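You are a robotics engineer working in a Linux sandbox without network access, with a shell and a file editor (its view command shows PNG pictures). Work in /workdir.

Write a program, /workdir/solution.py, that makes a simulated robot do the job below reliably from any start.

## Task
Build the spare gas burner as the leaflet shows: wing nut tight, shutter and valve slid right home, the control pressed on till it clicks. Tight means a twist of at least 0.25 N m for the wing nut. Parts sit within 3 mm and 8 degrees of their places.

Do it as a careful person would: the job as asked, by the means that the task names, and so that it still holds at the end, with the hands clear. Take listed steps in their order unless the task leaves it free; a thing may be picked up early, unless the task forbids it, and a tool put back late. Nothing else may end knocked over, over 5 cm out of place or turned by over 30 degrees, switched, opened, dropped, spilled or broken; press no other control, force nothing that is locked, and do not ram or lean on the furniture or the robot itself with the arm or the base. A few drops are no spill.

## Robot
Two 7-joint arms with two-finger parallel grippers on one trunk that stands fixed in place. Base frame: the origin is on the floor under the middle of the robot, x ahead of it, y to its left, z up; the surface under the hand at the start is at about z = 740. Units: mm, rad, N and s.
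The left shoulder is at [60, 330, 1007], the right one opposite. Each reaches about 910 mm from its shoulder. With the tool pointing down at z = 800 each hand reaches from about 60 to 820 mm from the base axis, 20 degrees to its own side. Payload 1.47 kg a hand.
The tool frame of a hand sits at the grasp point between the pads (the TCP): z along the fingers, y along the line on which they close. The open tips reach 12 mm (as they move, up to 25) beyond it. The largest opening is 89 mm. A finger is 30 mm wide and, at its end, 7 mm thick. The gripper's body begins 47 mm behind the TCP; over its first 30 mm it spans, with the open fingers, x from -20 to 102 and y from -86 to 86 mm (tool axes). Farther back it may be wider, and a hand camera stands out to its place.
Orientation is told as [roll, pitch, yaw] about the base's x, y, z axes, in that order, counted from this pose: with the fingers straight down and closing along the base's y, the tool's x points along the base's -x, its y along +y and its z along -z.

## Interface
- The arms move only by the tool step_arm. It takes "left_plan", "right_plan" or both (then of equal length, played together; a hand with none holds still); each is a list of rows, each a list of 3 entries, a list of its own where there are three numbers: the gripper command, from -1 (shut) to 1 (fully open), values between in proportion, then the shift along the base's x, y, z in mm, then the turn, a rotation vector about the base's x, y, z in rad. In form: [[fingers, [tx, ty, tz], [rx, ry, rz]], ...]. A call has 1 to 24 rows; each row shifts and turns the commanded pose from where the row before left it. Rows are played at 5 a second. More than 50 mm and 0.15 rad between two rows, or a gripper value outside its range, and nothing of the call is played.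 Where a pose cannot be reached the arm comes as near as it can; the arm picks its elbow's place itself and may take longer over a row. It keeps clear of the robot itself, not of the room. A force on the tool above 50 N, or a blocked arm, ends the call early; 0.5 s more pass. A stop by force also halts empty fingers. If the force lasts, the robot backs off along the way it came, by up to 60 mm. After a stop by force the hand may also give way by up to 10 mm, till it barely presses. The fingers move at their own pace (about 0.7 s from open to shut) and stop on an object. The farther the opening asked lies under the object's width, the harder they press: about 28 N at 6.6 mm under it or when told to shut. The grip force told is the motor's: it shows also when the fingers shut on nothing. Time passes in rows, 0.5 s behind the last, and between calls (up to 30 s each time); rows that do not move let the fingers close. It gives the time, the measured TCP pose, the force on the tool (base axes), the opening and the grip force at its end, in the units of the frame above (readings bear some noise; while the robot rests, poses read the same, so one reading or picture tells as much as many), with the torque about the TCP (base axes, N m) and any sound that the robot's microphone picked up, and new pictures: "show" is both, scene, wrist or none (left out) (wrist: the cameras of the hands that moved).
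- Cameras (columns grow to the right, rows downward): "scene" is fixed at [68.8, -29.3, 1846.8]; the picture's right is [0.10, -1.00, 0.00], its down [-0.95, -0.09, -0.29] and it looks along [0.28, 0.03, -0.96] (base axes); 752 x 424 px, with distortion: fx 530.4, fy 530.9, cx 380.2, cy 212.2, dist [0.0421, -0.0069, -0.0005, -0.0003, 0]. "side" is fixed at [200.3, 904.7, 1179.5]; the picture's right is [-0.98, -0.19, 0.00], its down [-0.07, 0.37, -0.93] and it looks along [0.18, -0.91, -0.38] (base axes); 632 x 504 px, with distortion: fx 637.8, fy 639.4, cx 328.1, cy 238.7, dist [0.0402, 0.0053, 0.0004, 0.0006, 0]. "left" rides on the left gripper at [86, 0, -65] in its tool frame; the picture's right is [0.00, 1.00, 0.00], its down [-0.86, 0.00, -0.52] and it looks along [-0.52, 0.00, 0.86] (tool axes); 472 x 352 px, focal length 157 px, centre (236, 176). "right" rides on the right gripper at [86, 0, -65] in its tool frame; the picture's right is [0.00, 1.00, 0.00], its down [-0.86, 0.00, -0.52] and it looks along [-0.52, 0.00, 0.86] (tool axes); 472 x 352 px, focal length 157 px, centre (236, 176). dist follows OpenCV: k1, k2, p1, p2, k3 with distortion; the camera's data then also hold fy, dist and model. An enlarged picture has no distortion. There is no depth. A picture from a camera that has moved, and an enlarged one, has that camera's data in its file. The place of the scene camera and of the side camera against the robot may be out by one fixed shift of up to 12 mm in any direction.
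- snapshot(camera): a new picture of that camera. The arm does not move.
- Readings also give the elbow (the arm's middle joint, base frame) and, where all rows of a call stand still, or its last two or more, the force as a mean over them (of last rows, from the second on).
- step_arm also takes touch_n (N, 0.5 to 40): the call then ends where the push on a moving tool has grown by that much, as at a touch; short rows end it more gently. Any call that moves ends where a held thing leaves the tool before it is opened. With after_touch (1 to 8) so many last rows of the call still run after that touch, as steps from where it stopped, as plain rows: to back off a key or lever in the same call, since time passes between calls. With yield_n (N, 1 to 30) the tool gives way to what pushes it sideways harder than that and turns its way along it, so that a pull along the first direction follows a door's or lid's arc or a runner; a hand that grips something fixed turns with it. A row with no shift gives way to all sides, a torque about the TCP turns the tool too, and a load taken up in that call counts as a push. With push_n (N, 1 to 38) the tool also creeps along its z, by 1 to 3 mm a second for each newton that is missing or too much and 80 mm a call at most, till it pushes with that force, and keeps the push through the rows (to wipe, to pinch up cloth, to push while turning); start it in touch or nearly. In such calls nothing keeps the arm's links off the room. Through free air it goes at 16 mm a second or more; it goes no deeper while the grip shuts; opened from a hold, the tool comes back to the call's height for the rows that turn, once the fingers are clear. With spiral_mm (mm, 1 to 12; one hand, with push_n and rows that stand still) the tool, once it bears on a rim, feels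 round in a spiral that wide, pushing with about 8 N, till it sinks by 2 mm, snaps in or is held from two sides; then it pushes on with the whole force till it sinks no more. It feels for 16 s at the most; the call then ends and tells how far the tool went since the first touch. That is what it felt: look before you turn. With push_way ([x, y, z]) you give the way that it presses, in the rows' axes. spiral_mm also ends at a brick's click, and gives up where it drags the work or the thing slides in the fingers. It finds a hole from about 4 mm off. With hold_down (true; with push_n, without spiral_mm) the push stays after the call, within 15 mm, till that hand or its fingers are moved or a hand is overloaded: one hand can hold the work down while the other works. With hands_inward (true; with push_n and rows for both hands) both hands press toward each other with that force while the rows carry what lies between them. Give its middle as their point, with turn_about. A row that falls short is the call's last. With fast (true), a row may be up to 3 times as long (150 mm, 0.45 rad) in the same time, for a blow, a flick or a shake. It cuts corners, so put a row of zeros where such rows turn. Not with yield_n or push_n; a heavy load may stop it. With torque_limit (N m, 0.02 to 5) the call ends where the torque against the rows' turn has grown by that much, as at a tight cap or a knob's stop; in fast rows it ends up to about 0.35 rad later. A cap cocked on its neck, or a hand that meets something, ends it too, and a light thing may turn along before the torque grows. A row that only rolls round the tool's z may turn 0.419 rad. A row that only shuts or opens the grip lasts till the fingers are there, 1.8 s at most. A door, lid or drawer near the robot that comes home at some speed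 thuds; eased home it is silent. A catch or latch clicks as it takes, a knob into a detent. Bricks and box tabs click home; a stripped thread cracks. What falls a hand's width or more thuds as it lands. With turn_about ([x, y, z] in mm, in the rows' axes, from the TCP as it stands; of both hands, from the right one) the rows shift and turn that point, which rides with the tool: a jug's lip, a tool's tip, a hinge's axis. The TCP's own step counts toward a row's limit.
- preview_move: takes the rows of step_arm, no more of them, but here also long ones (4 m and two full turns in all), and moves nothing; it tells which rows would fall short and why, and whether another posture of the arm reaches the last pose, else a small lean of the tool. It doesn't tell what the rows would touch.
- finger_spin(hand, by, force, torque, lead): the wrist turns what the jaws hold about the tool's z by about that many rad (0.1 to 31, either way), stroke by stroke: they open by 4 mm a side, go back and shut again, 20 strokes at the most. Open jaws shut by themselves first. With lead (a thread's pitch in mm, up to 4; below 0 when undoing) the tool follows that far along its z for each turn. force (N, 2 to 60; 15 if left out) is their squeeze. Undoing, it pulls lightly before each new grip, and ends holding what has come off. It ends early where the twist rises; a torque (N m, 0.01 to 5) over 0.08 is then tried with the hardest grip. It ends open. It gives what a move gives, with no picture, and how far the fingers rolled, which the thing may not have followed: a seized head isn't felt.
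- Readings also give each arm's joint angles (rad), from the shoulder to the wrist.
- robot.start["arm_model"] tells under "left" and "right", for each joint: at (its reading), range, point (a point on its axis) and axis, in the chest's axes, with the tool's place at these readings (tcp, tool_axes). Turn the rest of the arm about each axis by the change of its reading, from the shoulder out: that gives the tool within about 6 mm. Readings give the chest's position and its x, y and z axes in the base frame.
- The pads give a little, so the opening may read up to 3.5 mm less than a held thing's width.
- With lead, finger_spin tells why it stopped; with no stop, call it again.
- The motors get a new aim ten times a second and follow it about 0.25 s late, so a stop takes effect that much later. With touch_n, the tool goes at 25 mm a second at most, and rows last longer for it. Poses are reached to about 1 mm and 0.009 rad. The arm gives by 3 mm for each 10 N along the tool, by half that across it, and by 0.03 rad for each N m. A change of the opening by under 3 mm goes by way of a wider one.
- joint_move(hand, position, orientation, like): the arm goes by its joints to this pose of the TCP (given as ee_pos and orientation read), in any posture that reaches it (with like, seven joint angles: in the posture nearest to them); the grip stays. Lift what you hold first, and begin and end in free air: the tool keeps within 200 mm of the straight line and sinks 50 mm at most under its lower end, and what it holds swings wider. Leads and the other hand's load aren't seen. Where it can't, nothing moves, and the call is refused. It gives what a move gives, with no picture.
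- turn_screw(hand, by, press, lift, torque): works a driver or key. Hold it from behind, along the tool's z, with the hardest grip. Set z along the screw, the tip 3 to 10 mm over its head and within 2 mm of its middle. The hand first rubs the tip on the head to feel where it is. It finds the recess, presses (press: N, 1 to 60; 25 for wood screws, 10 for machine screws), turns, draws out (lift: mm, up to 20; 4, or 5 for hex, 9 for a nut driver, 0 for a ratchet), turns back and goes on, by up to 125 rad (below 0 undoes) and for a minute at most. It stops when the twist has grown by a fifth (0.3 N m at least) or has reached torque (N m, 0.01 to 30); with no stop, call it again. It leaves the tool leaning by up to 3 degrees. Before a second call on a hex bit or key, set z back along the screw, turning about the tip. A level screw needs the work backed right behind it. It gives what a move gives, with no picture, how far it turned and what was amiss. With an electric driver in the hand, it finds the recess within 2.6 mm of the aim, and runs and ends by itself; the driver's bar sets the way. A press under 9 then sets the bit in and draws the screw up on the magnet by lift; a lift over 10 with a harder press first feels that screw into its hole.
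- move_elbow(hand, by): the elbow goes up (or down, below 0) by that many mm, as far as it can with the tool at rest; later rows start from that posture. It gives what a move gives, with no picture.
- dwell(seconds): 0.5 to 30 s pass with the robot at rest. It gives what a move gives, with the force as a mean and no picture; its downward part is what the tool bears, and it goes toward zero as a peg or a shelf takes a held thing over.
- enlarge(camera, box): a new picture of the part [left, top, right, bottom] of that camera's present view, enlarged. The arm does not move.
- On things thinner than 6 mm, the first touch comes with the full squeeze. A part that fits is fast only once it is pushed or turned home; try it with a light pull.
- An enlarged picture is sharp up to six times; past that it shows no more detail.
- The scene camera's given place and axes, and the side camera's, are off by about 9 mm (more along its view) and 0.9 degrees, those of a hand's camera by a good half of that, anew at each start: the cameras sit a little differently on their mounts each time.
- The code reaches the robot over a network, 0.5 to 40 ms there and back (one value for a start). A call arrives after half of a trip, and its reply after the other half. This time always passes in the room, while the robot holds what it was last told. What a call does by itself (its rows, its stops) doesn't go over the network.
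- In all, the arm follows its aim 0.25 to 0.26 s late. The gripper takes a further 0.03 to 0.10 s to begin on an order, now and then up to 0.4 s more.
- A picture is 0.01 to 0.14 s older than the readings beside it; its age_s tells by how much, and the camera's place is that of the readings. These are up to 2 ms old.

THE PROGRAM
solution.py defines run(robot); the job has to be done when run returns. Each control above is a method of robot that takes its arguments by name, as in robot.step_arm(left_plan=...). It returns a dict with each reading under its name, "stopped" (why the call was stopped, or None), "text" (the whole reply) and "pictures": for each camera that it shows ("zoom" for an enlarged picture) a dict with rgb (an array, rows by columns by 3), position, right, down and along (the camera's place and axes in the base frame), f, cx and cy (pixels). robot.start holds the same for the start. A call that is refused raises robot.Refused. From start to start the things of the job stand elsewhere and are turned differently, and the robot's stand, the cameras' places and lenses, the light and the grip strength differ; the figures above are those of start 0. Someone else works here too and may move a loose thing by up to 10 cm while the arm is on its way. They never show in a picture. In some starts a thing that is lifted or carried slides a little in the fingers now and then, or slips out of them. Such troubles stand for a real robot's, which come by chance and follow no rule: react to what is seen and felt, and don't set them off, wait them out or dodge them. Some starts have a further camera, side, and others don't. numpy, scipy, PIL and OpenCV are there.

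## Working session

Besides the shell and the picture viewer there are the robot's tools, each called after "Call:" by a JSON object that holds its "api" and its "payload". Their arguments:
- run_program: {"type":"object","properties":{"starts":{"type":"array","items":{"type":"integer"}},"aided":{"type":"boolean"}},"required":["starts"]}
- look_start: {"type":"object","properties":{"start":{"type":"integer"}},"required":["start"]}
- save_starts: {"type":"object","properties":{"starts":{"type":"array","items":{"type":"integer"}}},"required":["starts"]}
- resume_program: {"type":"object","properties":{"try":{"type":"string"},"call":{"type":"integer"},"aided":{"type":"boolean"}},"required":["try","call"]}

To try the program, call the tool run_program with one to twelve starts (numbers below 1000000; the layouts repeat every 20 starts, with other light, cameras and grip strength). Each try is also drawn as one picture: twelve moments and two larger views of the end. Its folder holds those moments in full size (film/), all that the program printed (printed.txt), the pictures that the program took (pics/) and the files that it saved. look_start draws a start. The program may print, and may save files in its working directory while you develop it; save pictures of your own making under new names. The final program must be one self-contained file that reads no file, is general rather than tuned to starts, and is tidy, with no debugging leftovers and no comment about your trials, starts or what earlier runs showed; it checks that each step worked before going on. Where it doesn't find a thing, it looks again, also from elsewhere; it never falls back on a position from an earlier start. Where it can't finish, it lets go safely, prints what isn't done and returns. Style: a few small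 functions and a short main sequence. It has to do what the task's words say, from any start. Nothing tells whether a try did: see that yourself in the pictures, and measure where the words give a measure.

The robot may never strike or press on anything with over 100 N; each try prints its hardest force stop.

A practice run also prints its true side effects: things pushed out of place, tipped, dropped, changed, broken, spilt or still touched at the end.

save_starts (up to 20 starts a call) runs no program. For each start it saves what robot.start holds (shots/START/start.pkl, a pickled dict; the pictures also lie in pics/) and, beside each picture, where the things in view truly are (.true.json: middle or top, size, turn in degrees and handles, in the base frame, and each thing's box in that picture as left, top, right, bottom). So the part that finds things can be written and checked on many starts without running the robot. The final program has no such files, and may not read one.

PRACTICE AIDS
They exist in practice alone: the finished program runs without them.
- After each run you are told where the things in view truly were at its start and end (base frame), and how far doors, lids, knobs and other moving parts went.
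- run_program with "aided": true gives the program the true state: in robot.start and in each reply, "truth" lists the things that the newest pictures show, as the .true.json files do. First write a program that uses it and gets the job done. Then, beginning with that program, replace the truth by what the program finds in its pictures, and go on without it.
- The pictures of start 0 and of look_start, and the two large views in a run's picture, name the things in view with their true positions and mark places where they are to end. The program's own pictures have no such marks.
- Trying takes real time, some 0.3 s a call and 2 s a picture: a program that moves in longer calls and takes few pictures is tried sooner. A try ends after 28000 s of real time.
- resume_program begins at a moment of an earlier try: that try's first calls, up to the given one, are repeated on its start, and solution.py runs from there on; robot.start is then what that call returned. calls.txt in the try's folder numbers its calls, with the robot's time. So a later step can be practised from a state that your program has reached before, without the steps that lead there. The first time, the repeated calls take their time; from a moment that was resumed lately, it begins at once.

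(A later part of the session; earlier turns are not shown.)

```bash
cd /workdir/runs/002_start0; ls . pics; cut -c1-400 printed.txt | head -50; cat calls.txt | cut -c1-200 | head -3; cd /workdir; cat > mont.py <<'E'
import sys,cv2,numpy as np
def mont(out,cols,files,rot=False,sc=1):
    ims=[cv2.imread(f) if isinstance(f,str) else f for f in files]
    if rot: ims=[i[::-1,::-1] for i in ims]
    if sc!=1: ims=[cv2.resize(i,None,fx=sc,fy=sc,interpolation=cv2.INTER_CUBIC if sc>1 else cv2.INTER_AREA) for i in ims]
    h=max(i.shape[0] for i in ims);w=max(i.shape[1] for i in ims)
    ims=[np.pad(i,((0,h-i.shape[0]),(0,w-i.shape[1]),(0,0))) for i in ims]
    while len(ims)%cols: ims.append(ims[0]*0)
    cv2.imwrite(out,np.vstack([np.hstack(ims[k:k+cols]) for k in range(0,len(ims),cols)]))
if __name__=='__main__':
    a=sys.argv
    mont(a[1],int(a[2]),a[5:],a[3]=='r',float(a[4]))
E
cd runs/002_start0; python3 ../../mont.py ../../pics/a.png 3 r 1 leaf4.png leaf3.png leaf.png leaf2.png leaf1.png;  python3 ../../mont.py ../../pics/b.png 2 n 1 s_*.png t_*.png
```

```text
.:
calls.txt
film
film.png
leaf.png
leaf1.png
leaf2.png
leaf3.png
leaf4.png
pics
printed.txt
s_ring.png
s_stand.png
s_sup.png
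s_valve.png
solution.py
t_stand.png
t_valve.png

pics:
000_left.json
000_left.png
000_right.json
000_right.png
000_scene.json
000_scene.png
000_side.json
000_side.png
001_left.json
001_left.png
001_right.json
001_right.png
001_scene.json
001_scene.png
002_zoom.json
002_zoom.png
003_zoom.json
003_zoom.png
004_zoom.json
004_zoom.png
005_zoom.json
005_zoom.png
006_zoom.json
006_zoom.png
007_zoom.json
007_zoom.png
008_zoom.json
008_zoom.png
009_zoom.json
009_zoom.png
010_zoom.json
010_zoom.png
011_zoom.json
011_zoom.png
012_zoom.json
012_zoom.png
[{'name': 'burner stand', 'centre': [488.0, 68.0, 798.0], 'size': [289.0, 187.0, 116.0], 'yaw': -97.0, 'tilt': 0, 'foot_top_z': [740.0, 856.0]}, {'name': 'drip pan', 'centre': [333.0, -416.0, 747.0], 'size': [124.0, 124.0, 14.0], 'yaw': 153.0, 'tilt': 0, 'foot_top_z': [740.0, 754.0]}, {'name': 'burner casting', 'centre': [298.0, 102.0, 760.0], 'size': [173.0, 76.0, 41.0], 'yaw': -90.0, 'tilt': 0, 
time: 3.4
left_ee_pos: [346.5, 487.7, 1090.1]
left_orientation: [0.0, 0.0, 0.002]
left_wrist_force: [0.4, 0.4, 0.8]
left_torque: [-0.03, 0.02, 0.0]
left_width: 89.1
left_grasp_force: 0.0
left_joint angles: [0.944, -1.021, -0.792, 2.098, -0.679, 1.827, -2.887]
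left_elbow: [-47.1, 538.3, 1188.1]
right_ee_pos: [447.9, 23.3, 1048.0]
right_orientation: [0.002, -0.401, -0.002]
right_wrist_force: [-0.1, 0.6, 0.5]
right_torque: [-0.01, 0.01, 0.02]
right_width: 88.9
right_grasp_force: 0.1
right_joint angles: [1.58, -0.073, -0.709, 1.967, -0.419, 1.0, -2.086]
right_elbow: [93.9, -310.3, 1302.4]
left joints allow a turn about the tool's z of: [0.873, -6.283]
right joints allow a turn about the tool's z of: [5.061, -0.873]
chest position: [0.2, 0.1, 1007.1]
chest axes: [[1.0, 0.0, 0.0], [0.0, 1.0, -0.0001], [0.0, 0.0001, 1.0]]
leaf (352, 472, 3) {'position': array([ 342.4,   23.6, 1074.4]), 'right': array([3.e-04, 1.e+00, 1.e-03]), 'down': array([ 0.5864, -0.001 ,  0.81  ]), 'along': array([ 8.100e-01,  3.000e-04, -5.864e-01]), 'f': 276.7, 'cx': 236.0, 'cy': 204.2, 'age_s': 0.115} 0.27597999572753906 None
1.76 times; it has an f, cx and cy of its own dict_keys(['stopped', 'text', '1.76 times; it has an f, cx and cy of its own', 'truth', 'pictures'])
leaf1 (352, 472, 3) {'position': array([ 342.4,   23.6, 1074.4]), 'right': array([4.e-04, 1.e+00, 9.e-04]), 'down': array([ 0.5864, -0.001 ,  0.81  ]), 'along': array([ 8.100e-01,  2.000e-04, -5.864e-01]), 'f': 691.7, 'cx': 394.4, 'cy': 422.4, 'age_s': 0.101} 0.2987034320831299 None
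leaf2 (352, 472, 3) {'position': array([ 342.4,   23.6, 1074.4]), 'right': array([4.e-04, 1.e+00, 8.e-04]), 'down': array([ 0.5864, -0.0009,  0.81  ]), 'along': array([ 8.100e-01,  1.000e-04, -5.864e-01]), 'f': 691.7, 'cx': 42.4, 'cy': 422.4, 'age_s': 0.098} 0.2854466438293457 None
leaf3 (352, 472, 3) {'position': array([ 342.4,   23.6, 1074.3]), 'right': array([5.e-04, 1.e+00, 7.e-04]), 'down': array([ 5.864e-01, -8.000e-04,  8.100e-01]), 'along': array([ 0.81  ,  0.    , -0.5864]), 'f': 691.7, 'cx': 394.4, 'cy': 114.4, 'age_s': 0.117} 0.2688100337982178 None
leaf4 (352, 472, 3) {'position': array([ 342.4,   23.7, 1074.3]), 'right': array([4.e-04, 1.e+00, 6.e-04]), 'down': array([ 5.864e-01, -7.000e-04,  8.100e-01]), 'along': array([ 0.81  ,  0.    , -0.5864]), 'f': 691.7, 'cx': 42.4, 'cy': 114.4, 'age_s': 0.094} 0.25578808784484863 None
s_stand (504, 632, 3) {'position': array([ 200.3,  904.7, 1179.5]), 'right': array([-0.982 , -0.1891,  0.    ]), 'down': array([-0.0713,  0.3701, -0.9263]), 'along': array([ 0.1752, -0.9095, -0.3769]), 'f': 2127.0, 'cx': 625.4, 'cy': 81.8, 'age_s': 0.094} 0.6321024894714355 None
s_valve (504, 632, 3) {'position': array([ 200.3,  904.7, 1179.5]), 'right': array([-0.982 , -0.1891,  0.    ]), 'down': array([-0.0713,  0.3701, -0.9263]), 'along': array([ 0.1752, -0.9095, -0.3769]), 'f': 3795.0, 'cx': -7.5, 'cy': 199.8, 'age_s': 0.117} 0.6289587020874023 None
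s_ring (504, 632, 3) {'position': array([ 200.3,  904.7, 1179.5]), 'right': array([-0.982 , -0.1891,  0.    ]), 'down': array([-0.0713,  0.3701, -0.9263]), 'along': array([ 0.1752, -0.9095, -0.3769]), 'f': 3795.0, 'cx': 557.3, 'cy': 348.3, 'age_s': 0.117} 0.5906155109405518 None
s_sup (504, 632, 3) {'position': array([ 200.3,  904.7, 1179.5]), 'right': array([-0.982 , -0.1891,  0.    ]), 'down': array([-0.0713,  0.3701, -0.9263]), 'along': array([ 0.1752, -0.9095, -0.3769]), 'f': 1623.9, 'cx': 272.9, 'cy': -104.9, 'age_s': 0.107} 0.606701135635376 None
t_stand (421, 752, 3) {'position': array([  68.8,  -29.3, 1846.8]), 'right': array([ 0.0977, -0.9952,  0.    ]), 'down': array([-0.9537, -0.0936, -0.2857]), 'along': array([ 0.2843,  0.0279, -0.9583]), 'f': 1945.6, 'cx': 537.5, 'cy': 391.8, 'age_s': 0.11} 0.7326755523681641 None
t_valve (421, 752, 3) {'position': array([  68.8,  -29.3, 1846.8]), 'right': array([ 0.0977, -0.9952,  0.    ]), 'down': array([-0.9537, -0.0936, -0.2857]), 'along': array([ 0.2843,  0.0279, -0.9583]), 'f': 3193.3, 'cx': 242.0, 'cy': 13.0, 'age_s': 0.109} 0.7842957973480225 None
1 3.4 s step_arm
2 3.5 s enlarge
3 3.6 s enlarge
```

View /workdir/pics/a.png

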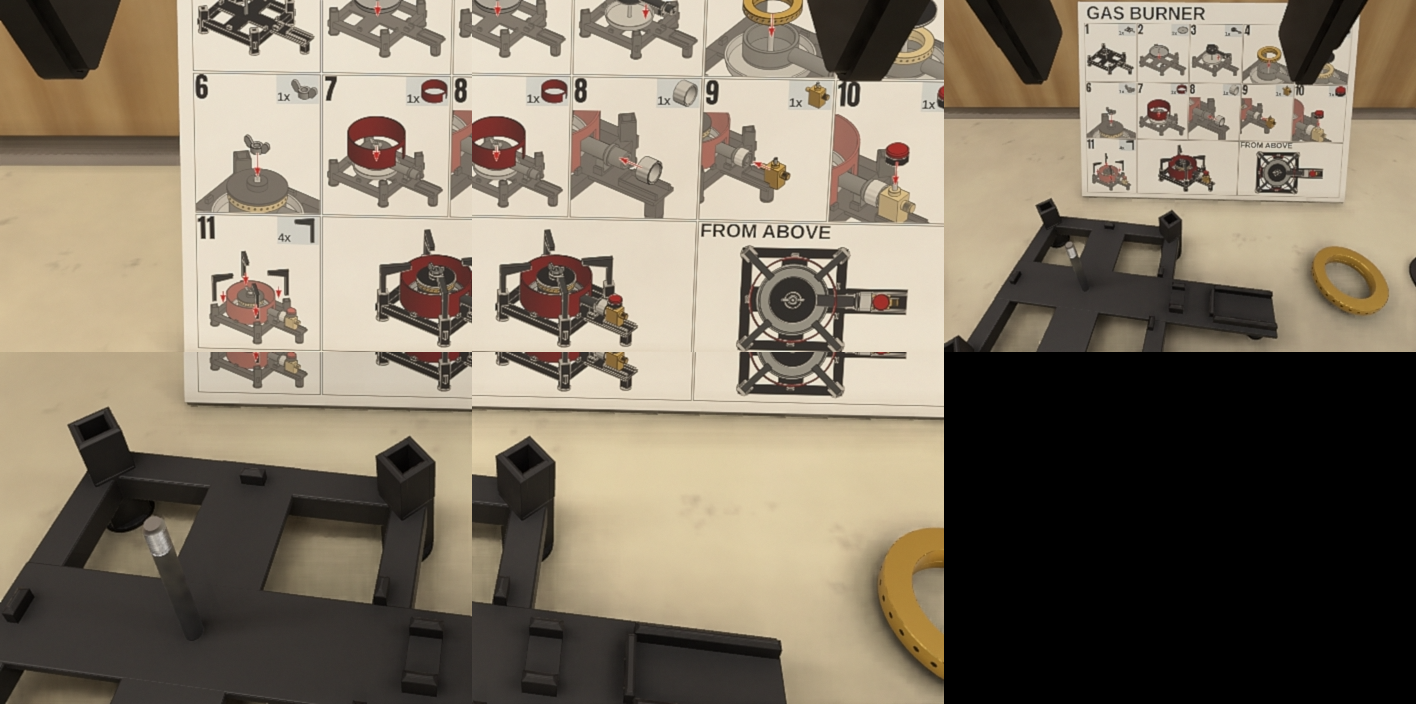

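View /workdir/pics/b.png

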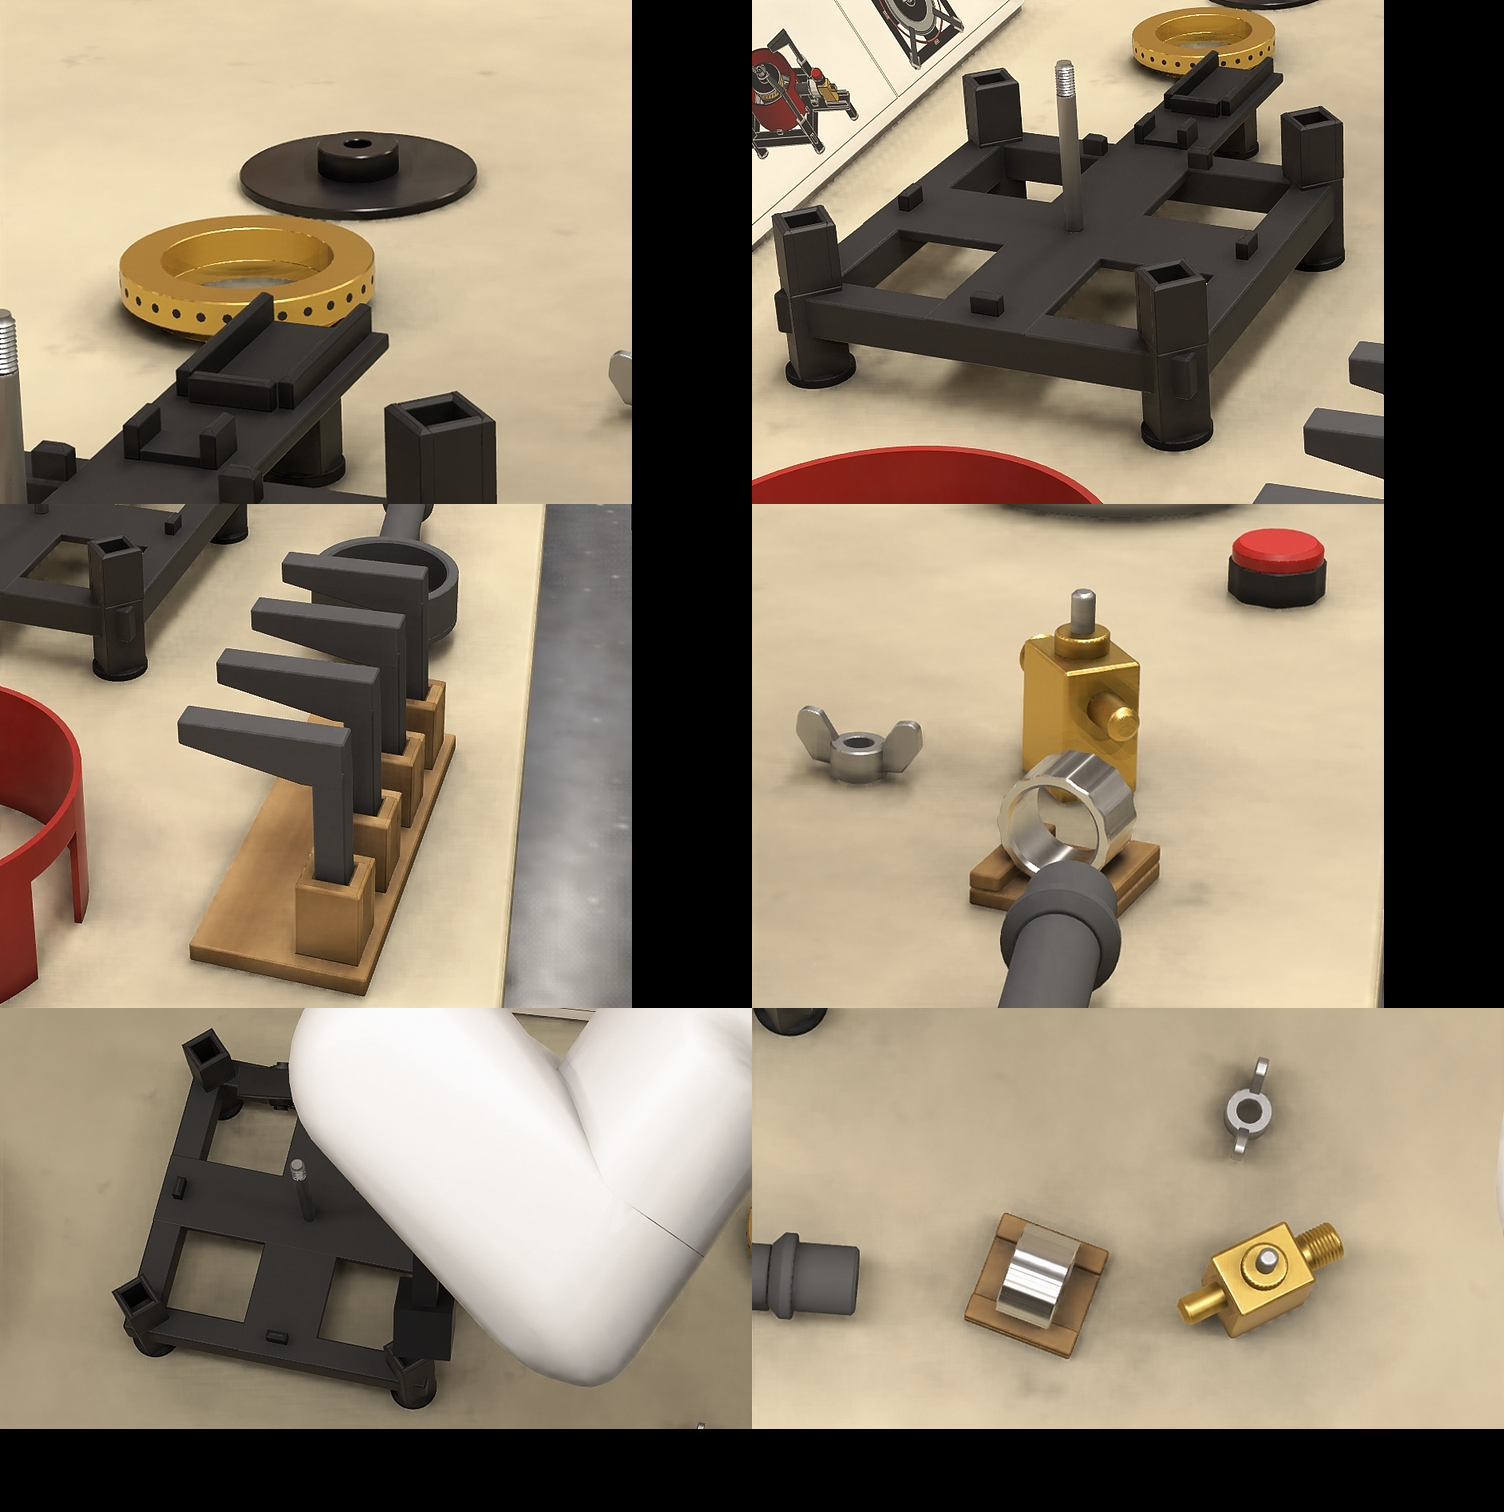

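```bash
cd /workdir; cat > solution.py <<'E'
import numpy as np, pickle, time
from PIL import Image
from scipy.spatial.transform import Rotation as Rot
R0=np.diag([-1.,1,-1])
LOG=[]
def rz(a): return Rot.from_euler('z',a).as_matrix()
def ry(a): return Rot.from_euler('y',a).as_matrix()
class B:
    def __init__(s,robot): s.r=robot; s.st=robot.start
    def pose(s,h): return np.array(s.st[h+'_ee_pos']),Rot.from_euler('xyz',s.st[h+'_orientation']).as_matrix()@R0
    def go(s,h,p,R,g=1):
        p0,Rc=s.pose(h); d=np.array(p)-p0; w=Rot.from_matrix(R@Rc.T).as_rotvec()
        n=int(max(np.linalg.norm(d)/45,np.linalg.norm(w)/.14))+1
        s.st=s.r.step_arm(**{h+'_plan':[[g,list(d/n),list(w/n)]]*n+[[g,[0,0,0],[0,0,0]]]})
        p1,R1=s.pose(h)
        print(h,np.round(p1-p,1),np.round(Rot.from_matrix(R@R1.T).as_rotvec(),3),s.st['stopped'],s.st[h+'_joint angles'])
    def snap(s,h,name):
        r=s.r.snapshot(camera=h); p=r['pictures'][h]; LOG.append(dict(p,name=name,hand=h,pose=s.pose(h))); return p
    def zoom(s,h,name,base,pt,rad):
        d=np.array(pt)-base['position']; z=d@base['along']; u=base['cx']+base['f']*(d@base['right'])/z; v=base['cy']+base['f']*(d@base['down'])/z
        r=max(rad*base['f']/z,29)
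        p=s.r.enlarge(camera=h,box=[int(max(u-r*1.34,0)),int(max(v-r,0)),int(min(u+r*1.34,472)),int(min(v+r,352))])['pictures']['zoom']
        LOG.append(dict(p,name=name,hand=h,pose=s.pose(h))); return p
def run(robot):
    b=B(robot)
    b.go('left',[350,480,1090],R0)
    b.go('right',[560,-35,1040],ry(-.6)@R0)
    for i in range(3):
        r=robot.dwell(seconds=1); print(r['right_ee_pos'])
    for i in range(3):
        r=robot.step_arm(right_plan=[[1,[0,0,0],[0,0,0]]]); print(r['right_ee_pos'])
    for i in range(5):
        r=robot.step_arm(right_plan=[[1,[.3,0,0],[0,0,0]]]); print(r['right_ee_pos'])
    b.st=r
    p=b.snap('right','leaf')
    for j,v in enumerate((60,110,160)):
        for i,u in enumerate((120,180,240,290)):
            q=robot.enlarge(camera='right',box=[u,v-10,u+79,v+49])['pictures']['zoom']
            Image.fromarray(q['rgb']).save(f'leaf{2-j}{3-i}.png')
    pickle.dump(LOG,open('log.pkl','wb'))
E
```

```text
(no output)
```

Call:
{"api": "run_program", "payload": {"starts": [0]}}

```text
start 0: the program ran to its end; ended at 16 s after 26 calls; force stops 0; side effects: none; picture: runs/003_start0/film.png
truly, at the start (base frame, mm): burner stand middle [488.0, 68.0, 798.0], turned -97.0 degrees; drip pan middle [333.0, -416.0, 747.0], turned 153.0 degrees; burner casting middle [298.0, 102.0, 760.0], turned -90.0 degrees; flame ring middle [521.0, -183.0, 749.0], turned 145.0 degrees; burner cap middle [516.0, -307.0, 747.0], turned -3.0 degrees; wind shield middle [462.0, 398.0, 770.0], turned 168.0 degrees; gas valve middle [311.0, -124.0, 769.0], turned -59.0 degrees; air shutter middle [307.0, -47.0, 761.0], turned -16.0 degrees; pot support middle [312.0, 394.0, 793.0], turned 174.0 degrees; pot support middle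 [307.0, 350.0, 793.0], turned 174.0 degrees; pot support middle [302.0, 306.0, 793.0], turned 174.0 degrees; pot support middle [297.0, 262.0, 793.0], turned 174.0 degrees; wing nut middle [375.0, -119.0, 749.0], turned -12.0 degrees; gas control middle [265.0, -294.0, 749.0], turned 161.0 degrees; shutter rest middle [307.0, -47.0, 745.0], turned -106.0 degrees; support holder middle [296.0, 329.0, 760.0], turned -96.0 degrees
truly, at the end (base frame, mm): burner stand middle [488.0, 68.0, 798.0], turned -97.0 degrees; drip pan middle [333.0, -416.0, 747.0], turned 153.0 degrees; burner casting middle [298.0, 102.0, 760.0], turned -90.0 degrees; flame ring middle [521.0, -183.0, 749.0], turned 145.0 degrees; burner cap middle [516.0, -307.0, 747.0], turned -3.0 degrees; wind shield middle [462.0, 398.0, 770.0], turned 168.0 degrees; gas valve middle [311.0, -124.0, 769.0], turned -59.0 degrees; air shutter middle [307.0, -47.0, 761.0], turned -16.0 degrees; pot support middle [312.0, 394.0, 793.0], turned 174.0 degrees; pot support middle [307.0, 350.0, 793.0], turned 174.0 degrees; pot support middle [302.0, 306.0, 793.0], turned 174.0 degrees; pot support middle [297.0, 262.0, 793.0], turned 174.0 degrees; wing nut middle [375.0, -119.0, 749.0], turned -12.0 degrees; gas control middle [265.0, -294.0, 749.0], turned 161.0 degrees; leaflet middle [751.0, -35.0, 873.0], turned -92.0 degrees; support holder middle [296.0, 329.0, 760.0], turned -96.0 degrees
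left [ 0. -1. -1.] [ 0.     0.    -0.002] None [0.833, -0.916, -0.773, 2.119, -0.595, 1.738, -2.957]
right [-0.6  1.8  0.4] [0.002 0.    0.002] None [1.492, 0.03, -0.874, 2.002, -0.515, 0.682, -2.187]
[559.4, -33.2, 1040.4]
[559.4, -33.2, 1040.5]
[559.4, -33.2, 1040.5]
[559.4, -33.2, 1040.4]
[559.4, -33.2, 1040.5]
[559.4, -33.2, 1040.4]
[559.6, -34.2, 1040.7]
[560.6, -34.4, 1040.6]
[560.5, -34.3, 1040.7]
[560.5, -34.3, 1040.6]
[560.6, -35.4, 1040.5]
```

```bash
cd /workdir/runs/003_start0;  python3 ../../mont.py ../../pics/a.png 4 r 1 leaf??.png
```

```text
(no output)
```

View /workdir/pics/a.png

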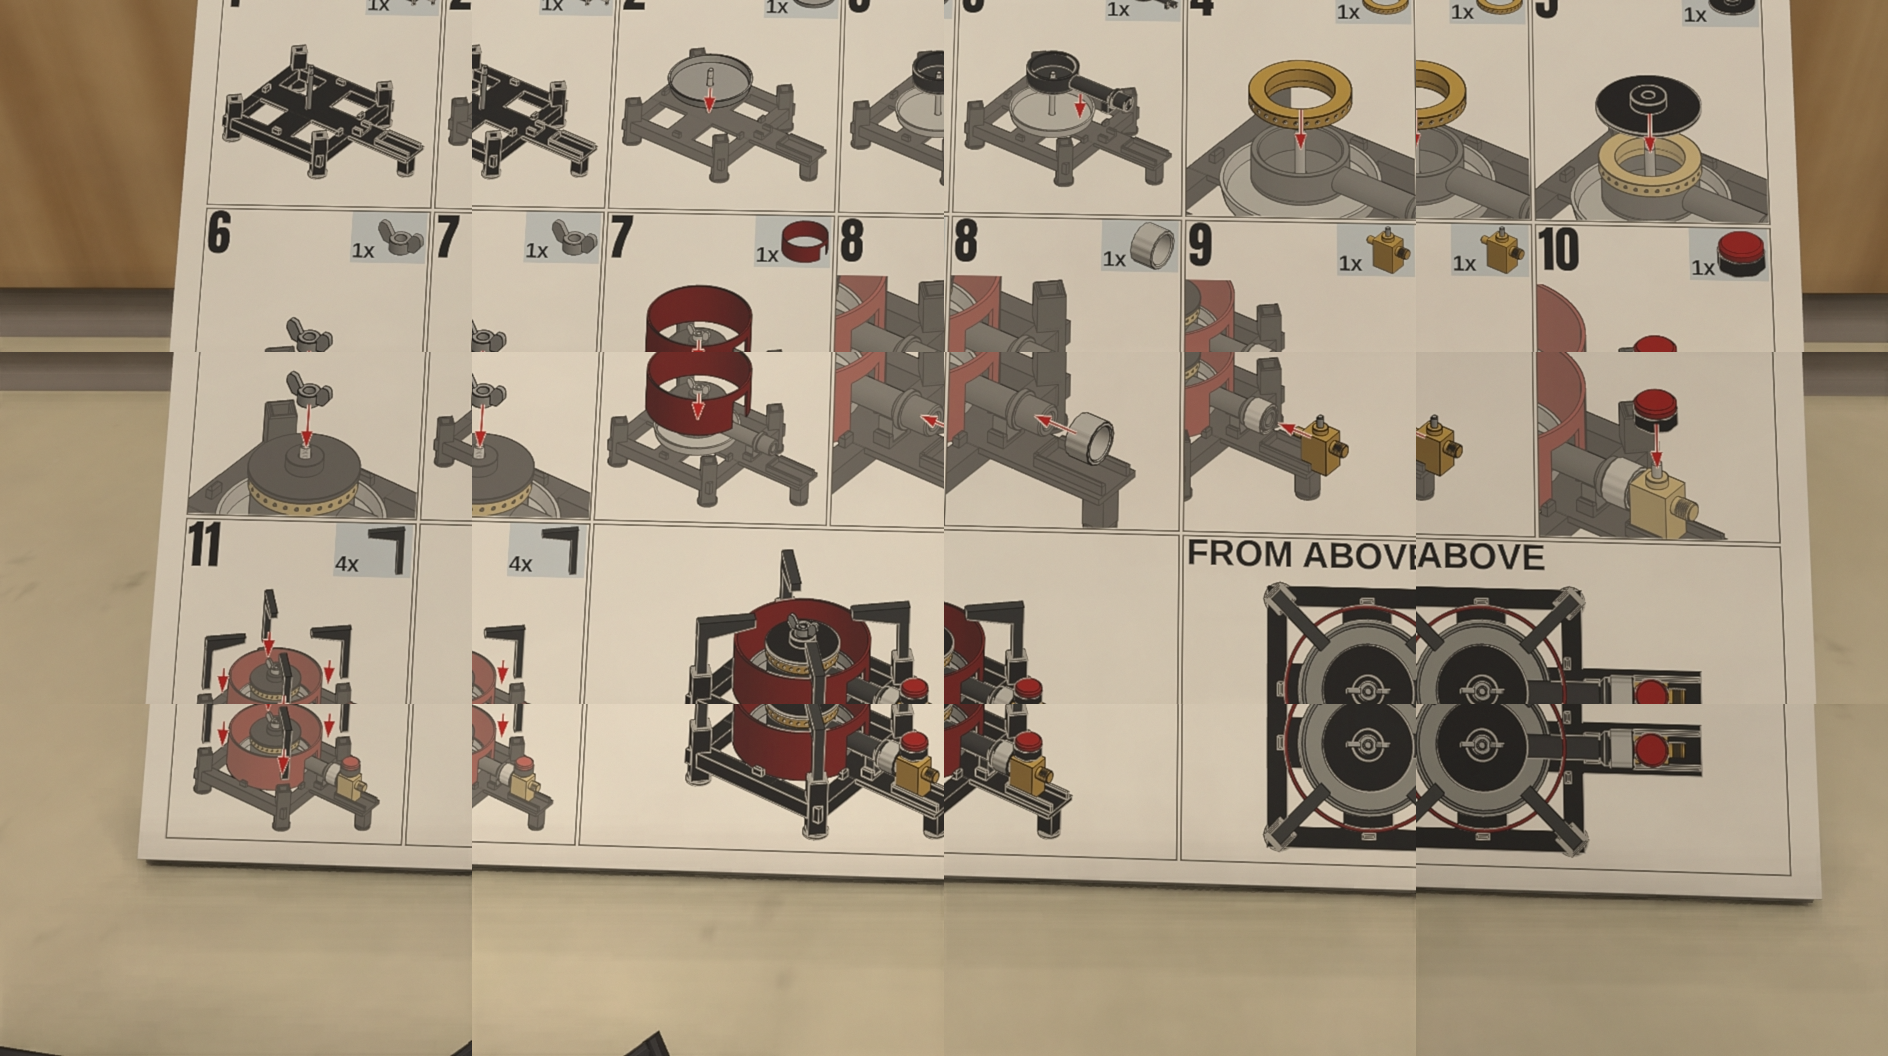

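```bash
cd /workdir; python3 - <<'E'
s=open('solution.py').read()
s=s[:s.index('def run(')]
open('base0.py','w').write(s)
s+='''
def view(b,h,name,pt,yaw,back,hgt,rads,tilt=0):
    R=rz(yaw)@ry(tilt)@R0
    c=np.array(pt)+rz(yaw)@[-back,0,hgt]
    b.go(h,c-R@[86,0,-65],R)
    p=b.snap(h,name+'_full')
    for r in rads:
        if isinstance(r,tuple): b.zoom(h,r[0],p,r[1],r[2])
        else: b.zoom(h,name,p,pt,r)
def run(robot):
    b=B(robot)
    b.go('left',[350,480,1090],R0)
    S=np.array([494.2,118.6,740]); Rs=rz(np.radians(-97))
    Z=[('stand',S+Rs@[40,0,40],150),('stud',S+Rs@[0,0,80],50),('rail',S+Rs@[135,0,40],60)]+[('sock',S+Rs@[a*78,c*78,50],45) for a in(1,-1) for c in(1,-1)]
    C=S+Rs@[50,0,40]
    for yaw,back,hg,t in[(0,0,250,0),(0,150,230,0),(-.8,140,230,-.2),(-1.7,200,200,-.3),(-1.7,30,240,.2),(-2.5,100,270,0),(-3.3,60,260,0),(-4.2,130,240,0),(-2,0,300,0)]:
        view(b,'right','st',C,yaw,back,hg,Z,t)
    P={'casting':([298,102,760],85),'shutter':([307,-47,761],30),'valve':([311,-124,769],42),'nut':([375,-119,749],25),'control':([265,-294,749],25),'pan':([333,-416,747],70),'cap':([516,-307,747],48),'ring':([521,-183,749],48)}
    for n,(pt,r) in P.items():
        ex=[('tube',[298,35,765],30),('bowl',[298,150,765],45)] if n=='casting' else []
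        for yaw,back,hg,t in[(0,0,190,0),(0,110,160,0),(-1.57,130,150,0),(-3.14,60,210,0),(-1.57,60,230,0)]:
            view(b,'right',n,pt,yaw,back,hg,[r]+ex,t)
    b.go('right',[400,-400,1000],R0)
    for i in range(8): b.go('right',[400,-400,1000],R0)
    for yaw,back,hg,t in[(0,0,250,0),(0,150,230,0),(.8,140,230,-.2),(1.7,200,220,-.3),(2.5,100,270,0),(3.3,60,260,0),(1.5,0,300,0)]:
        view(b,'left','st',C,yaw,back,hg,Z[:3],t)
    P={'shield':([462,398,770],90),'holder':([300,329,790],100)}
    for n,(pt,r) in P.items():
        ex=[('support',[312,394,800],55)] if n=='holder' else []
        for yaw,back,hg,t in[(0.3,0,220,0),(.3,110,190,0),(1.57,190,170,0),(3.14,150,190,0),(1.57,60,230,0)]:
            view(b,'left',n,pt,yaw,back,hg,[r]+ex,t)
    pickle.dump(LOG,open('log.pkl','wb'))
'''
open('solution.py','w').write(s)
E
```

```text
(no output)
```

Call:
{"api": "run_program", "payload": {"starts": [0]}}

```text
start 0: the program crashed; ended at 25 s after 81 calls; force stops 0; side effects: none; picture: runs/004_start0/film.png
truly, at the start (base frame, mm): burner stand middle [488.0, 68.0, 798.0], turned -97.0 degrees; drip pan middle [333.0, -416.0, 747.0], turned 153.0 degrees; burner casting middle [298.0, 102.0, 760.0], turned -90.0 degrees; flame ring middle [521.0, -183.0, 749.0], turned 145.0 degrees; burner cap middle [516.0, -307.0, 747.0], turned -3.0 degrees; wind shield middle [462.0, 398.0, 770.0], turned 168.0 degrees; gas valve middle [311.0, -124.0, 769.0], turned -59.0 degrees; air shutter middle [307.0, -47.0, 761.0], turned -16.0 degrees; pot support middle [312.0, 394.0, 793.0], turned 174.0 degrees; pot support middle [307.0, 350.0, 793.0], turned 174.0 degrees; pot support middle [302.0, 306.0, 793.0], turned 174.0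 degrees; pot support middle [297.0, 262.0, 793.0], turned 174.0 degrees; wing nut middle [375.0, -119.0, 749.0], turned -12.0 degrees; gas control middle [265.0, -294.0, 749.0], turned 161.0 degrees; shutter rest middle [307.0, -47.0, 745.0], turned -106.0 degrees; support holder middle [296.0, 329.0, 760.0], turned -96.0 degrees
truly, at the end (base frame, mm): burner stand middle [488.0, 68.0, 798.0], turned -97.0 degrees; drip pan middle [333.0, -416.0, 747.0], turned 153.0 degrees; burner casting middle [298.0, 102.0, 760.0], turned -90.0 degrees; flame ring middle [521.0, -183.0, 749.0], turned 145.0 degrees; burner cap middle [516.0, -307.0, 747.0], turned -3.0 degrees; wind shield middle [462.0, 398.0, 770.0], turned 168.0 degrees; gas valve middle [311.0, -124.0, 769.0], turned -59.0 degrees; air shutter middle [307.0, -47.0, 761.0], turned -16.0 degrees; pot support middle [312.0, 394.0, 793.0], turned 174.0 degrees; pot support middle [307.0, 350.0, 793.0], turned 174.0 degrees; pot support middle [302.0, 306.0, 793.0], turned 174.0 degrees; pot support middle [297.0, 262.0, 793.0], turned 174.0 degrees; wing nut middle [375.0, -119.0, 749.0], turned -12.0 degrees; gas control middle [265.0, -294.0, 749.0], turned 161.0 degrees; shutter rest middle [307.0, -47.0, 745.0], turned -106.0 degrees; leaflet middle [751.0, -35.0, 873.0], turned -92.0 degrees
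left [ 0. -1. -1.] [ 0.     0.    -0.002] None [0.833, -0.916, -0.773, 2.119, -0.595, 1.738, -2.957]
right [-0.1  1.4  0.9] [0.    0.002 0.   ] None [1.107, 0.817, -0.826, 1.063, 0.567, 1.47, -2.737]
right [-0.8 -1.6 -2.1] [-0.002 -0.003  0.002] None [1.693, 0.417, -1.007, 1.787, 0.387, 1.154, -2.576]
right [-0.3  0.3  1.2] [ 0.003 -0.004 -0.002] None [1.693, 0.709, -1.131, 1.484, 0.445, 1.318, -1.778]
right [-10.3 -17.7   4.6] [-0.021 -0.004 -0.216] None [1.063, 1.171, -0.894, 0.365, 0.592, 1.906, -0.935]
right [2.  0.9 0.5] [-0.002  0.    -0.003] None [1.71, 0.524, -1.248, 1.861, 0.752, 1.091, -1.264]
right [-0.7 -0.4 -0.6] [-0.    -0.003  0.002] None [1.538, 0.803, -1.262, 1.363, 0.757, 1.503, -0.309]
right [-2.   0.2  0.8] [-0.002  0.003  0.   ] None [1.751, 0.841, -1.442, 1.543, 0.834, 1.491, 0.447]
right [ 0.7 -1.  -1.2] [ 0.001 -0.002  0.001] None [1.614, 0.983, -1.51, 1.527, 0.979, 1.546, 1.175]
right [-0.9  0.8  1.2] [-0.001  0.003 -0.003] None [1.927, 0.492, -1.504, 1.761, 0.501, 1.37, -0.822]
Traceback (most recent call last):
  File "solution.py", line 40, in run
    view(b,'right','st',C,yaw,back,hg,Z,t)
    ~~~~^^^^^^^^^^^^^^^^^^^^^^^^^^^^^^^^^^
  File "solution.py", line 31, in view
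    if isinstance(r,tuple): b.zoom(h,r[0],p,r[1],r[2])
                            ~~~~~~^^^^^^^^^^^^^^^^^^^^
  File "solution.py", line 22, in zoom
    p=s.r.enlarge(camera=h,box=[int(max(u-r*1.34,0)),int(max(v-r,0)),int(min(u+r*1.34,472)),int(min(v+r,352))])['pictures']['zoom']
      ~~~~~~~~~~~^^^^^^^^^^^^^^^^^^^^^^^^^^^^^^^^^^^^^^^^^^^^^^^^^^^^^^^^^^^^^^^^^^^^^^^^^^^^^^^^^^^^^^^^^^^^^^
Refused: -30 is not a number from 0 to 352
```

```bash
cd /workdir/runs/004_start0; ls -la | head; cut -c1-130 printed.txt | sed -n '1,14p;48,64p'
```

```text
total 1092
drwxr-xr-x 4 agent agent    4096 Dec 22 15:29 .
drwxr-xr-x 5 agent agent    4096 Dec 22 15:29 ..
-rw-r--r-- 1 agent agent    1422 Jan  1  1970 calls.txt
drwxr-xr-x 2 agent agent    4096 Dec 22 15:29 film
-rw-r--r-- 1 agent agent 1089515 Jan  1  1970 film.png
drwxr-xr-x 2 agent agent    4096 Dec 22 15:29 pics
-rw-r--r-- 1 agent agent    2063 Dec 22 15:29 printed.txt
-rw-r--r-- 1 agent agent    3347 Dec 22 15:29 solution.py
left [ 0. -1. -1.] [ 0.     0.    -0.002] None [0.833, -0.916, -0.773, 2.119, -0.595, 1.738, -2.957]
right [-0.1  1.4  0.9] [0.    0.002 0.   ] None [1.107, 0.817, -0.826, 1.063, 0.567, 1.47, -2.737]
right [-0.8 -1.6 -2.1] [-0.002 -0.003  0.002] None [1.693, 0.417, -1.007, 1.787, 0.387, 1.154, -2.576]
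right [-0.3  0.3  1.2] [ 0.003 -0.004 -0.002] None [1.693, 0.709, -1.131, 1.484, 0.445, 1.318, -1.778]
right [-10.3 -17.7   4.6] [-0.021 -0.004 -0.216] None [1.063, 1.171, -0.894, 0.365, 0.592, 1.906, -0.935]
right [2.  0.9 0.5] [-0.002  0.    -0.003] None [1.71, 0.524, -1.248, 1.861, 0.752, 1.091, -1.264]
right [-0.7 -0.4 -0.6] [-0.    -0.003  0.002] None [1.538, 0.803, -1.262, 1.363, 0.757, 1.503, -0.309]
right [-2.   0.2  0.8] [-0.002  0.003  0.   ] None [1.751, 0.841, -1.442, 1.543, 0.834, 1.491, 0.447]
right [ 0.7 -1.  -1.2] [ 0.001 -0.002  0.001] None [1.614, 0.983, -1.51, 1.527, 0.979, 1.546, 1.175]
right [-0.9  0.8  1.2] [-0.001  0.003 -0.003] None [1.927, 0.492, -1.504, 1.761, 0.501, 1.37, -0.822]
Traceback (most recent call last):
```

```bash
cd /workdir; sed -i 's/^        r=max(rad\*base\[.f.\]\/z,29)/        r=max(rad*base["f"]\/z,29)\n        if not(0<u<472 and 0<v<352): return/' solution.py base0.py; grep -n "not(0<u" solution.py
```

```text
22:        if not(0<u<472 and 0<v<352): return
```

Call:
{"api": "run_program", "payload": {"starts": [0]}}

```text
start 0: the program ran to its end; ended at 195 s after 288 calls; force stops 0; side effects: none; picture: runs/005_start0/film.png
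truly, at the start (base frame, mm): burner stand middle [488.0, 68.0, 798.0], turned -97.0 degrees; drip pan middle [333.0, -416.0, 747.0], turned 153.0 degrees; burner casting middle [298.0, 102.0, 760.0], turned -90.0 degrees; flame ring middle [521.0, -183.0, 749.0], turned 145.0 degrees; burner cap middle [516.0, -307.0, 747.0], turned -3.0 degrees; wind shield middle [462.0, 398.0, 770.0], turned 168.0 degrees; gas valve middle [311.0, -124.0, 769.0], turned -59.0 degrees; air shutter middle [307.0, -47.0, 761.0], turned -16.0 degrees; pot support middle [312.0, 394.0, 793.0], turned 174.0 degrees; pot support middle [307.0, 350.0, 793.0], turned 174.0 degrees; pot support middle [302.0, 306.0, 793.0], turned 174.0 degrees; pot support middle [297.0, 262.0, 793.0], turned 174.0 degrees; wing nut middle [375.0, -119.0, 749.0], turned -12.0 degrees; gas control middle [265.0, -294.0, 749.0], turned 161.0 degrees; shutter rest middle [307.0, -47.0, 745.0], turned -106.0 degrees; support holder middle [296.0, 329.0, 760.0], turned -96.0 degrees
truly, at the end (base frame, mm): burner stand middle [488.0, 68.0, 798.0], turned -97.0 degrees; drip pan middle [333.0, -416.0, 747.0], turned 153.0 degrees; burner casting middle [298.0, 102.0, 760.0], turned -90.0 degrees; flame ring middle [521.0, -183.0, 749.0], turned 145.0 degrees; burner cap middle [516.0, -307.0, 747.0], turned -3.0 degrees; wind shield middle [451.0, 452.0, 770.0], turned 168.0 degrees; gas valve middle [311.0, -124.0, 769.0], turned -59.0 degrees; air shutter middle [307.0, -47.0, 761.0], turned -16.0 degrees; pot support middle [312.0, 394.0, 793.0], turned 174.0 degrees; pot support middle [307.0, 350.0, 793.0], turned 174.0 degrees; pot support middle [302.0, 306.0, 793.0], turned 174.0 degrees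; pot support middle [297.0, 262.0, 793.0], turned 174.0 degrees; wing nut middle [375.0, -119.0, 749.0], turned -12.0 degrees; gas control middle [265.0, -294.0, 749.0], turned 161.0 degrees; support holder middle [296.0, 329.0, 760.0], turned -96.0 degrees; shutter rest middle [307.0, -47.0, 745.0], turned -106.0 degrees
-0.002 -0.   ] None [1.248, -1.087, -0.965, 2.29, -0.822, 1.649, -2.564]
right [ 0.7 -0.2 -0.3] [-0.003  0.005 -0.   ] None [1.243, -1.098, -0.967, 2.293, -0.826, 1.642, -2.566]
right [ 0.8 -0.2 -0.3] [-0.002 -0.004  0.   ] None [1.25, -1.091, -0.972, 2.286, -0.822, 1.648, -2.567]
right [-0.9 -0.3  1. ] [-0.002 -0.004  0.   ] None [1.244, -1.093, -0.965, 2.286, -0.819, 1.651, -2.569]
right [0.1 0.  0.2] [0.005 0.007 0.   ] None [1.241, -1.093, -0.963, 2.295, -0.827, 1.644, -2.564]
right [0.2 0.8 0.1] [-0.002 -0.003  0.   ] None [1.248, -1.091, -0.969, 2.288, -0.819, 1.648, -2.566]
right [ 0.4 -0.9 -0.1] [-0.002 -0.003  0.   ] None [1.246, -1.091, -0.97, 2.286, -0.82, 1.648, -2.569]
right [ 0.1  0.3 -0.2] [-0.004  0.005 -0.   ] None [1.241, -1.096, -0.965, 2.295, -0.824, 1.641, -2.567]
left [-2.1  0.4  1.1] [0.    0.002 0.002] None [1.243, 0.555, -1.009, 1.566, 0.482, 1.29, -2.976]
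left [ 0.2 -1.5 -1.3] [-0.002 -0.004  0.   ] None [1.937, -0.141, -1.274, 2.152, -0.157, 1.04, -2.396]
left [1.  0.7 1. ] [0.001 0.005 0.001] None [1.89, 0.197, -1.244, 1.983, -0.016, 1.066, -1.681]
left [ 0.4  0.6 -0.3] [-0.002  0.001  0.   ] None [1.403, 0.796, -1.052, 1.265, 0.417, 1.6, -1.014]
left [ 0.5 -0.2  0.2] [ 0.004 -0.003 -0.   ] None [1.724, 0.552, -1.443, 1.785, 0.571, 1.325, -0.497]
left [-0.8 -0.8 -0.1] [-0.     0.007  0.002] None [1.948, 0.709, -1.684, 1.936, 0.721, 1.36, 0.209]
left [-1.2  0.1 -0.4] [-0.002  0.003  0.004] None [2.086, 0.202, -1.794, 1.941, 0.204, 1.25, -1.422]
left [ 0.2 -0.3  2. ] [ 0.005 -0.    -0.006] None [1.979, -0.22, -2.114, 2.012, -0.215, 1.025, -2.869]
left [ 1.6  1.7 -0.3] [-0.004  0.002  0.002] None [2.676, 0.192, -2.841, 2.461, 0.068, 0.862, -3.058]
left [ 0.3 -2.4 -1.6] [ 0.    -0.002 -0.003] None [2.41, 0.119, -2.321, 2.421, 0.12, 0.806, -1.567]
left [0.2 2.2 0.6] [0.    0.002 0.004] None [2.276, -0.12, -2.409, 2.15, -0.103, 0.904, -0.079]
left [-1.2 -1.6 -0.8] [-0.002  0.002 -0.001] None [2.225, 0.199, -2.478, 2.307, 0.143, 0.995, -1.913]
left [0.4 0.3 0.2] [-0.004  0.001 -0.   ] None [2.733, 0.506, -2.836, 2.559, 0.162, 1.075, -3.058]
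left [-0.6  0.7 -2.6] [ 0.003  0.001 -0.   ] None [2.855, 0.972, -2.84, 2.904, 0.269, 1.201, -3.054]
left [ 0.9 -0.7  2.3] [-0.003  0.     0.001] None [2.564, 1.07, -2.234, 2.763, 0.791, 1.321, -1.845]
left [-1.3  0.1  0.3] [0.004 0.005 0.   ] None [1.936, 1.089, -2.129, 2.609, 0.871, 1.408, -0.757]
left [ 1.   0.  -0.1] [ 0.001  0.007 -0.004] None [2.339, 1.004, -2.588, 2.723, 0.473, 1.365, -2.15]
```

```bash
cd /workdir/runs/005_start0; ls -la | head; cut -c1-130 printed.txt | sed -n '48,64p'
```

```text
total 104844
drwxr-xr-x 4 agent agent      4096 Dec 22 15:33 .
drwxr-xr-x 6 agent agent      4096 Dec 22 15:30 ..
-rw-r--r-- 1 agent agent      5600 Jan  1  1970 calls.txt
drwxr-xr-x 2 agent agent      4096 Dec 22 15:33 film
-rw-r--r-- 1 agent agent   1521614 Jan  1  1970 film.png
-rw-r--r-- 1 agent agent 105781325 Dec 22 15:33 log.pkl
drwxr-xr-x 2 agent agent     20480 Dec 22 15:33 pics
-rw-r--r-- 1 agent agent      7708 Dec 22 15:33 printed.txt
-rw-r--r-- 1 agent agent      3391 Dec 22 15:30 solution.py
right [0.1 2.4 0.3] [ 0.    -0.003  0.001] None [2.719, -0.421, -2.276, 2.079, -0.431, 0.833, -0.869]
right [-0.8 -0.4 -0.2] [ 0.    -0.002 -0.002] None [2.59, -0.086, -2.253, 2.199, -0.084, 0.894, 0.384]
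right [-1.2 -0.   0.9] [-0.     0.002 -0.004] None [2.433, -0.136, -2.147, 2.107, -0.14, 0.962, -1.215]
right [-0.5  0.6 -1.4] [-0.003 -0.003  0.   ] None [1.246, -1.094, -0.97, 2.292, -0.822, 1.646, -2.566]
right [-0.3  0.8  0.7] [ 0.007 -0.002 -0.   ] None [1.248, -1.087, -0.965, 2.29, -0.822, 1.649, -2.564]
right [ 0.7 -0.2 -0.3] [-0.003  0.005 -0.   ] None [1.243, -1.098, -0.967, 2.293, -0.826, 1.642, -2.566]
right [ 0.8 -0.2 -0.3] [-0.002 -0.004  0.   ] None [1.25, -1.091, -0.972, 2.286, -0.822, 1.648, -2.567]
right [-0.9 -0.3  1. ] [-0.002 -0.004  0.   ] None [1.244, -1.093, -0.965, 2.286, -0.819, 1.651, -2.569]
right [0.1 0.  0.2] [0.005 0.007 0.   ] None [1.241, -1.093, -0.963, 2.295, -0.827, 1.644, -2.564]
right [0.2 0.8 0.1] [-0.002 -0.003  0.   ] None [1.248, -1.091, -0.969, 2.288, -0.819, 1.648, -2.566]
right [ 0.4 -0.9 -0.1] [-0.002 -0.003  0.   ] None [1.246, -1.091, -0.97, 2.286, -0.82, 1.648, -2.569]
right [ 0.1  0.3 -0.2] [-0.004  0.005 -0.   ] None [1.241, -1.096, -0.965, 2.295, -0.824, 1.641, -2.567]
left [-2.1  0.4  1.1] [0.    0.002 0.002] None [1.243, 0.555, -1.009, 1.566, 0.482, 1.29, -2.976]
left [ 0.2 -1.5 -1.3] [-0.002 -0.004  0.   ] None [1.937, -0.141, -1.274, 2.152, -0.157, 1.04, -2.396]
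left [1.  0.7 1. ] [0.001 0.005 0.001] None [1.89, 0.197, -1.244, 1.983, -0.016, 1.066, -1.681]
left [ 0.4  0.6 -0.3] [-0.002  0.001  0.   ] None [1.403, 0.796, -1.052, 1.265, 0.417, 1.6, -1.014]
left [ 0.5 -0.2  0.2] [ 0.004 -0.003 -0.   ] None [1.724, 0.552, -1.443, 1.785, 0.571, 1.325, -0.497]
```

```bash
cd /workdir; cat > v.py <<'E'
import pickle,sys,cv2,numpy as np
from mont import mont
L=pickle.load(open('runs/005_start0/log.pkl','rb'))
def show(idx,out,cols=4,sc=1):
    ims=[]
    for i in idx:
        im=L[i]['rgb'][:,:,::-1].copy(); cv2.putText(im,f"{i} {L[i]['name']}",(5,18),0,.6,(255,0,255),2); ims.append(im)
    mont(out,cols,ims,sc=sc)
if __name__=='__main__':
    from collections import defaultdict
    d=defaultdict(list)
    for i,l in enumerate(L): d[l['name']].append(i)
    for k,v in d.items(): print(k,v)
    show([d[n][k] for n in('casting','tube','valve','pan') for k in (0,1,2,3)],'pics/a.png')
    show([d[n][k] for n in('shutter','nut','control','cap','ring','shield','holder','support') for k in (1,2)],'pics/b.png')
E
python3 v.py
```

```text
st_full [0, 7, 15, 23, 31, 39, 47, 55, 63, 159, 163, 167, 171, 175, 179, 183]
stand [1, 8, 16, 24, 32, 40, 48, 56, 64, 160, 164, 168, 172, 176, 180, 184]
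stud [2, 9, 17, 25, 33, 41, 49, 57, 65, 161, 165, 169, 173, 177, 181, 185]
rail [3, 10, 18, 26, 34, 42, 50, 58, 66, 162, 166, 170, 174, 178, 182, 186]
sock [4, 5, 6, 11, 12, 13, 14, 19, 20, 21, 22, 27, 28, 29, 30, 35, 36, 37, 38, 43, 44, 45, 46, 51, 52, 53, 54, 59, 60, 61, 62, 67, 68]
casting_full [69, 73, 77, 81, 85]
casting [70, 74, 78, 82, 86]
tube [71, 75, 79, 83, 87]
bowl [72, 76, 80, 84, 88]
shutter_full [89, 91, 93, 95, 97]
shutter [90, 92, 94, 96, 98]
valve_full [99, 101, 103, 105, 107]
valve [100, 102, 104, 106, 108]
nut_full [109, 111, 113, 115, 117]
nut [110, 112, 114, 116, 118]
control_full [119, 121, 123, 125, 127]
control [120, 122, 124, 126, 128]
pan_full [129, 131, 133, 135, 137]
pan [130, 132, 134, 136, 138]
cap_full [139, 141, 143, 145, 147]
cap [140, 142, 144, 146, 148]
ring_full [149, 151, 153, 155, 157]
ring [150, 152, 154, 156, 158]
shield_full [187, 189, 191, 193, 195]
shield [188, 190, 192, 194, 196]
holder_full [197, 200, 203, 206, 209]
holder [198, 201, 204, 207, 210]
support [199, 202, 205, 208, 211]
```

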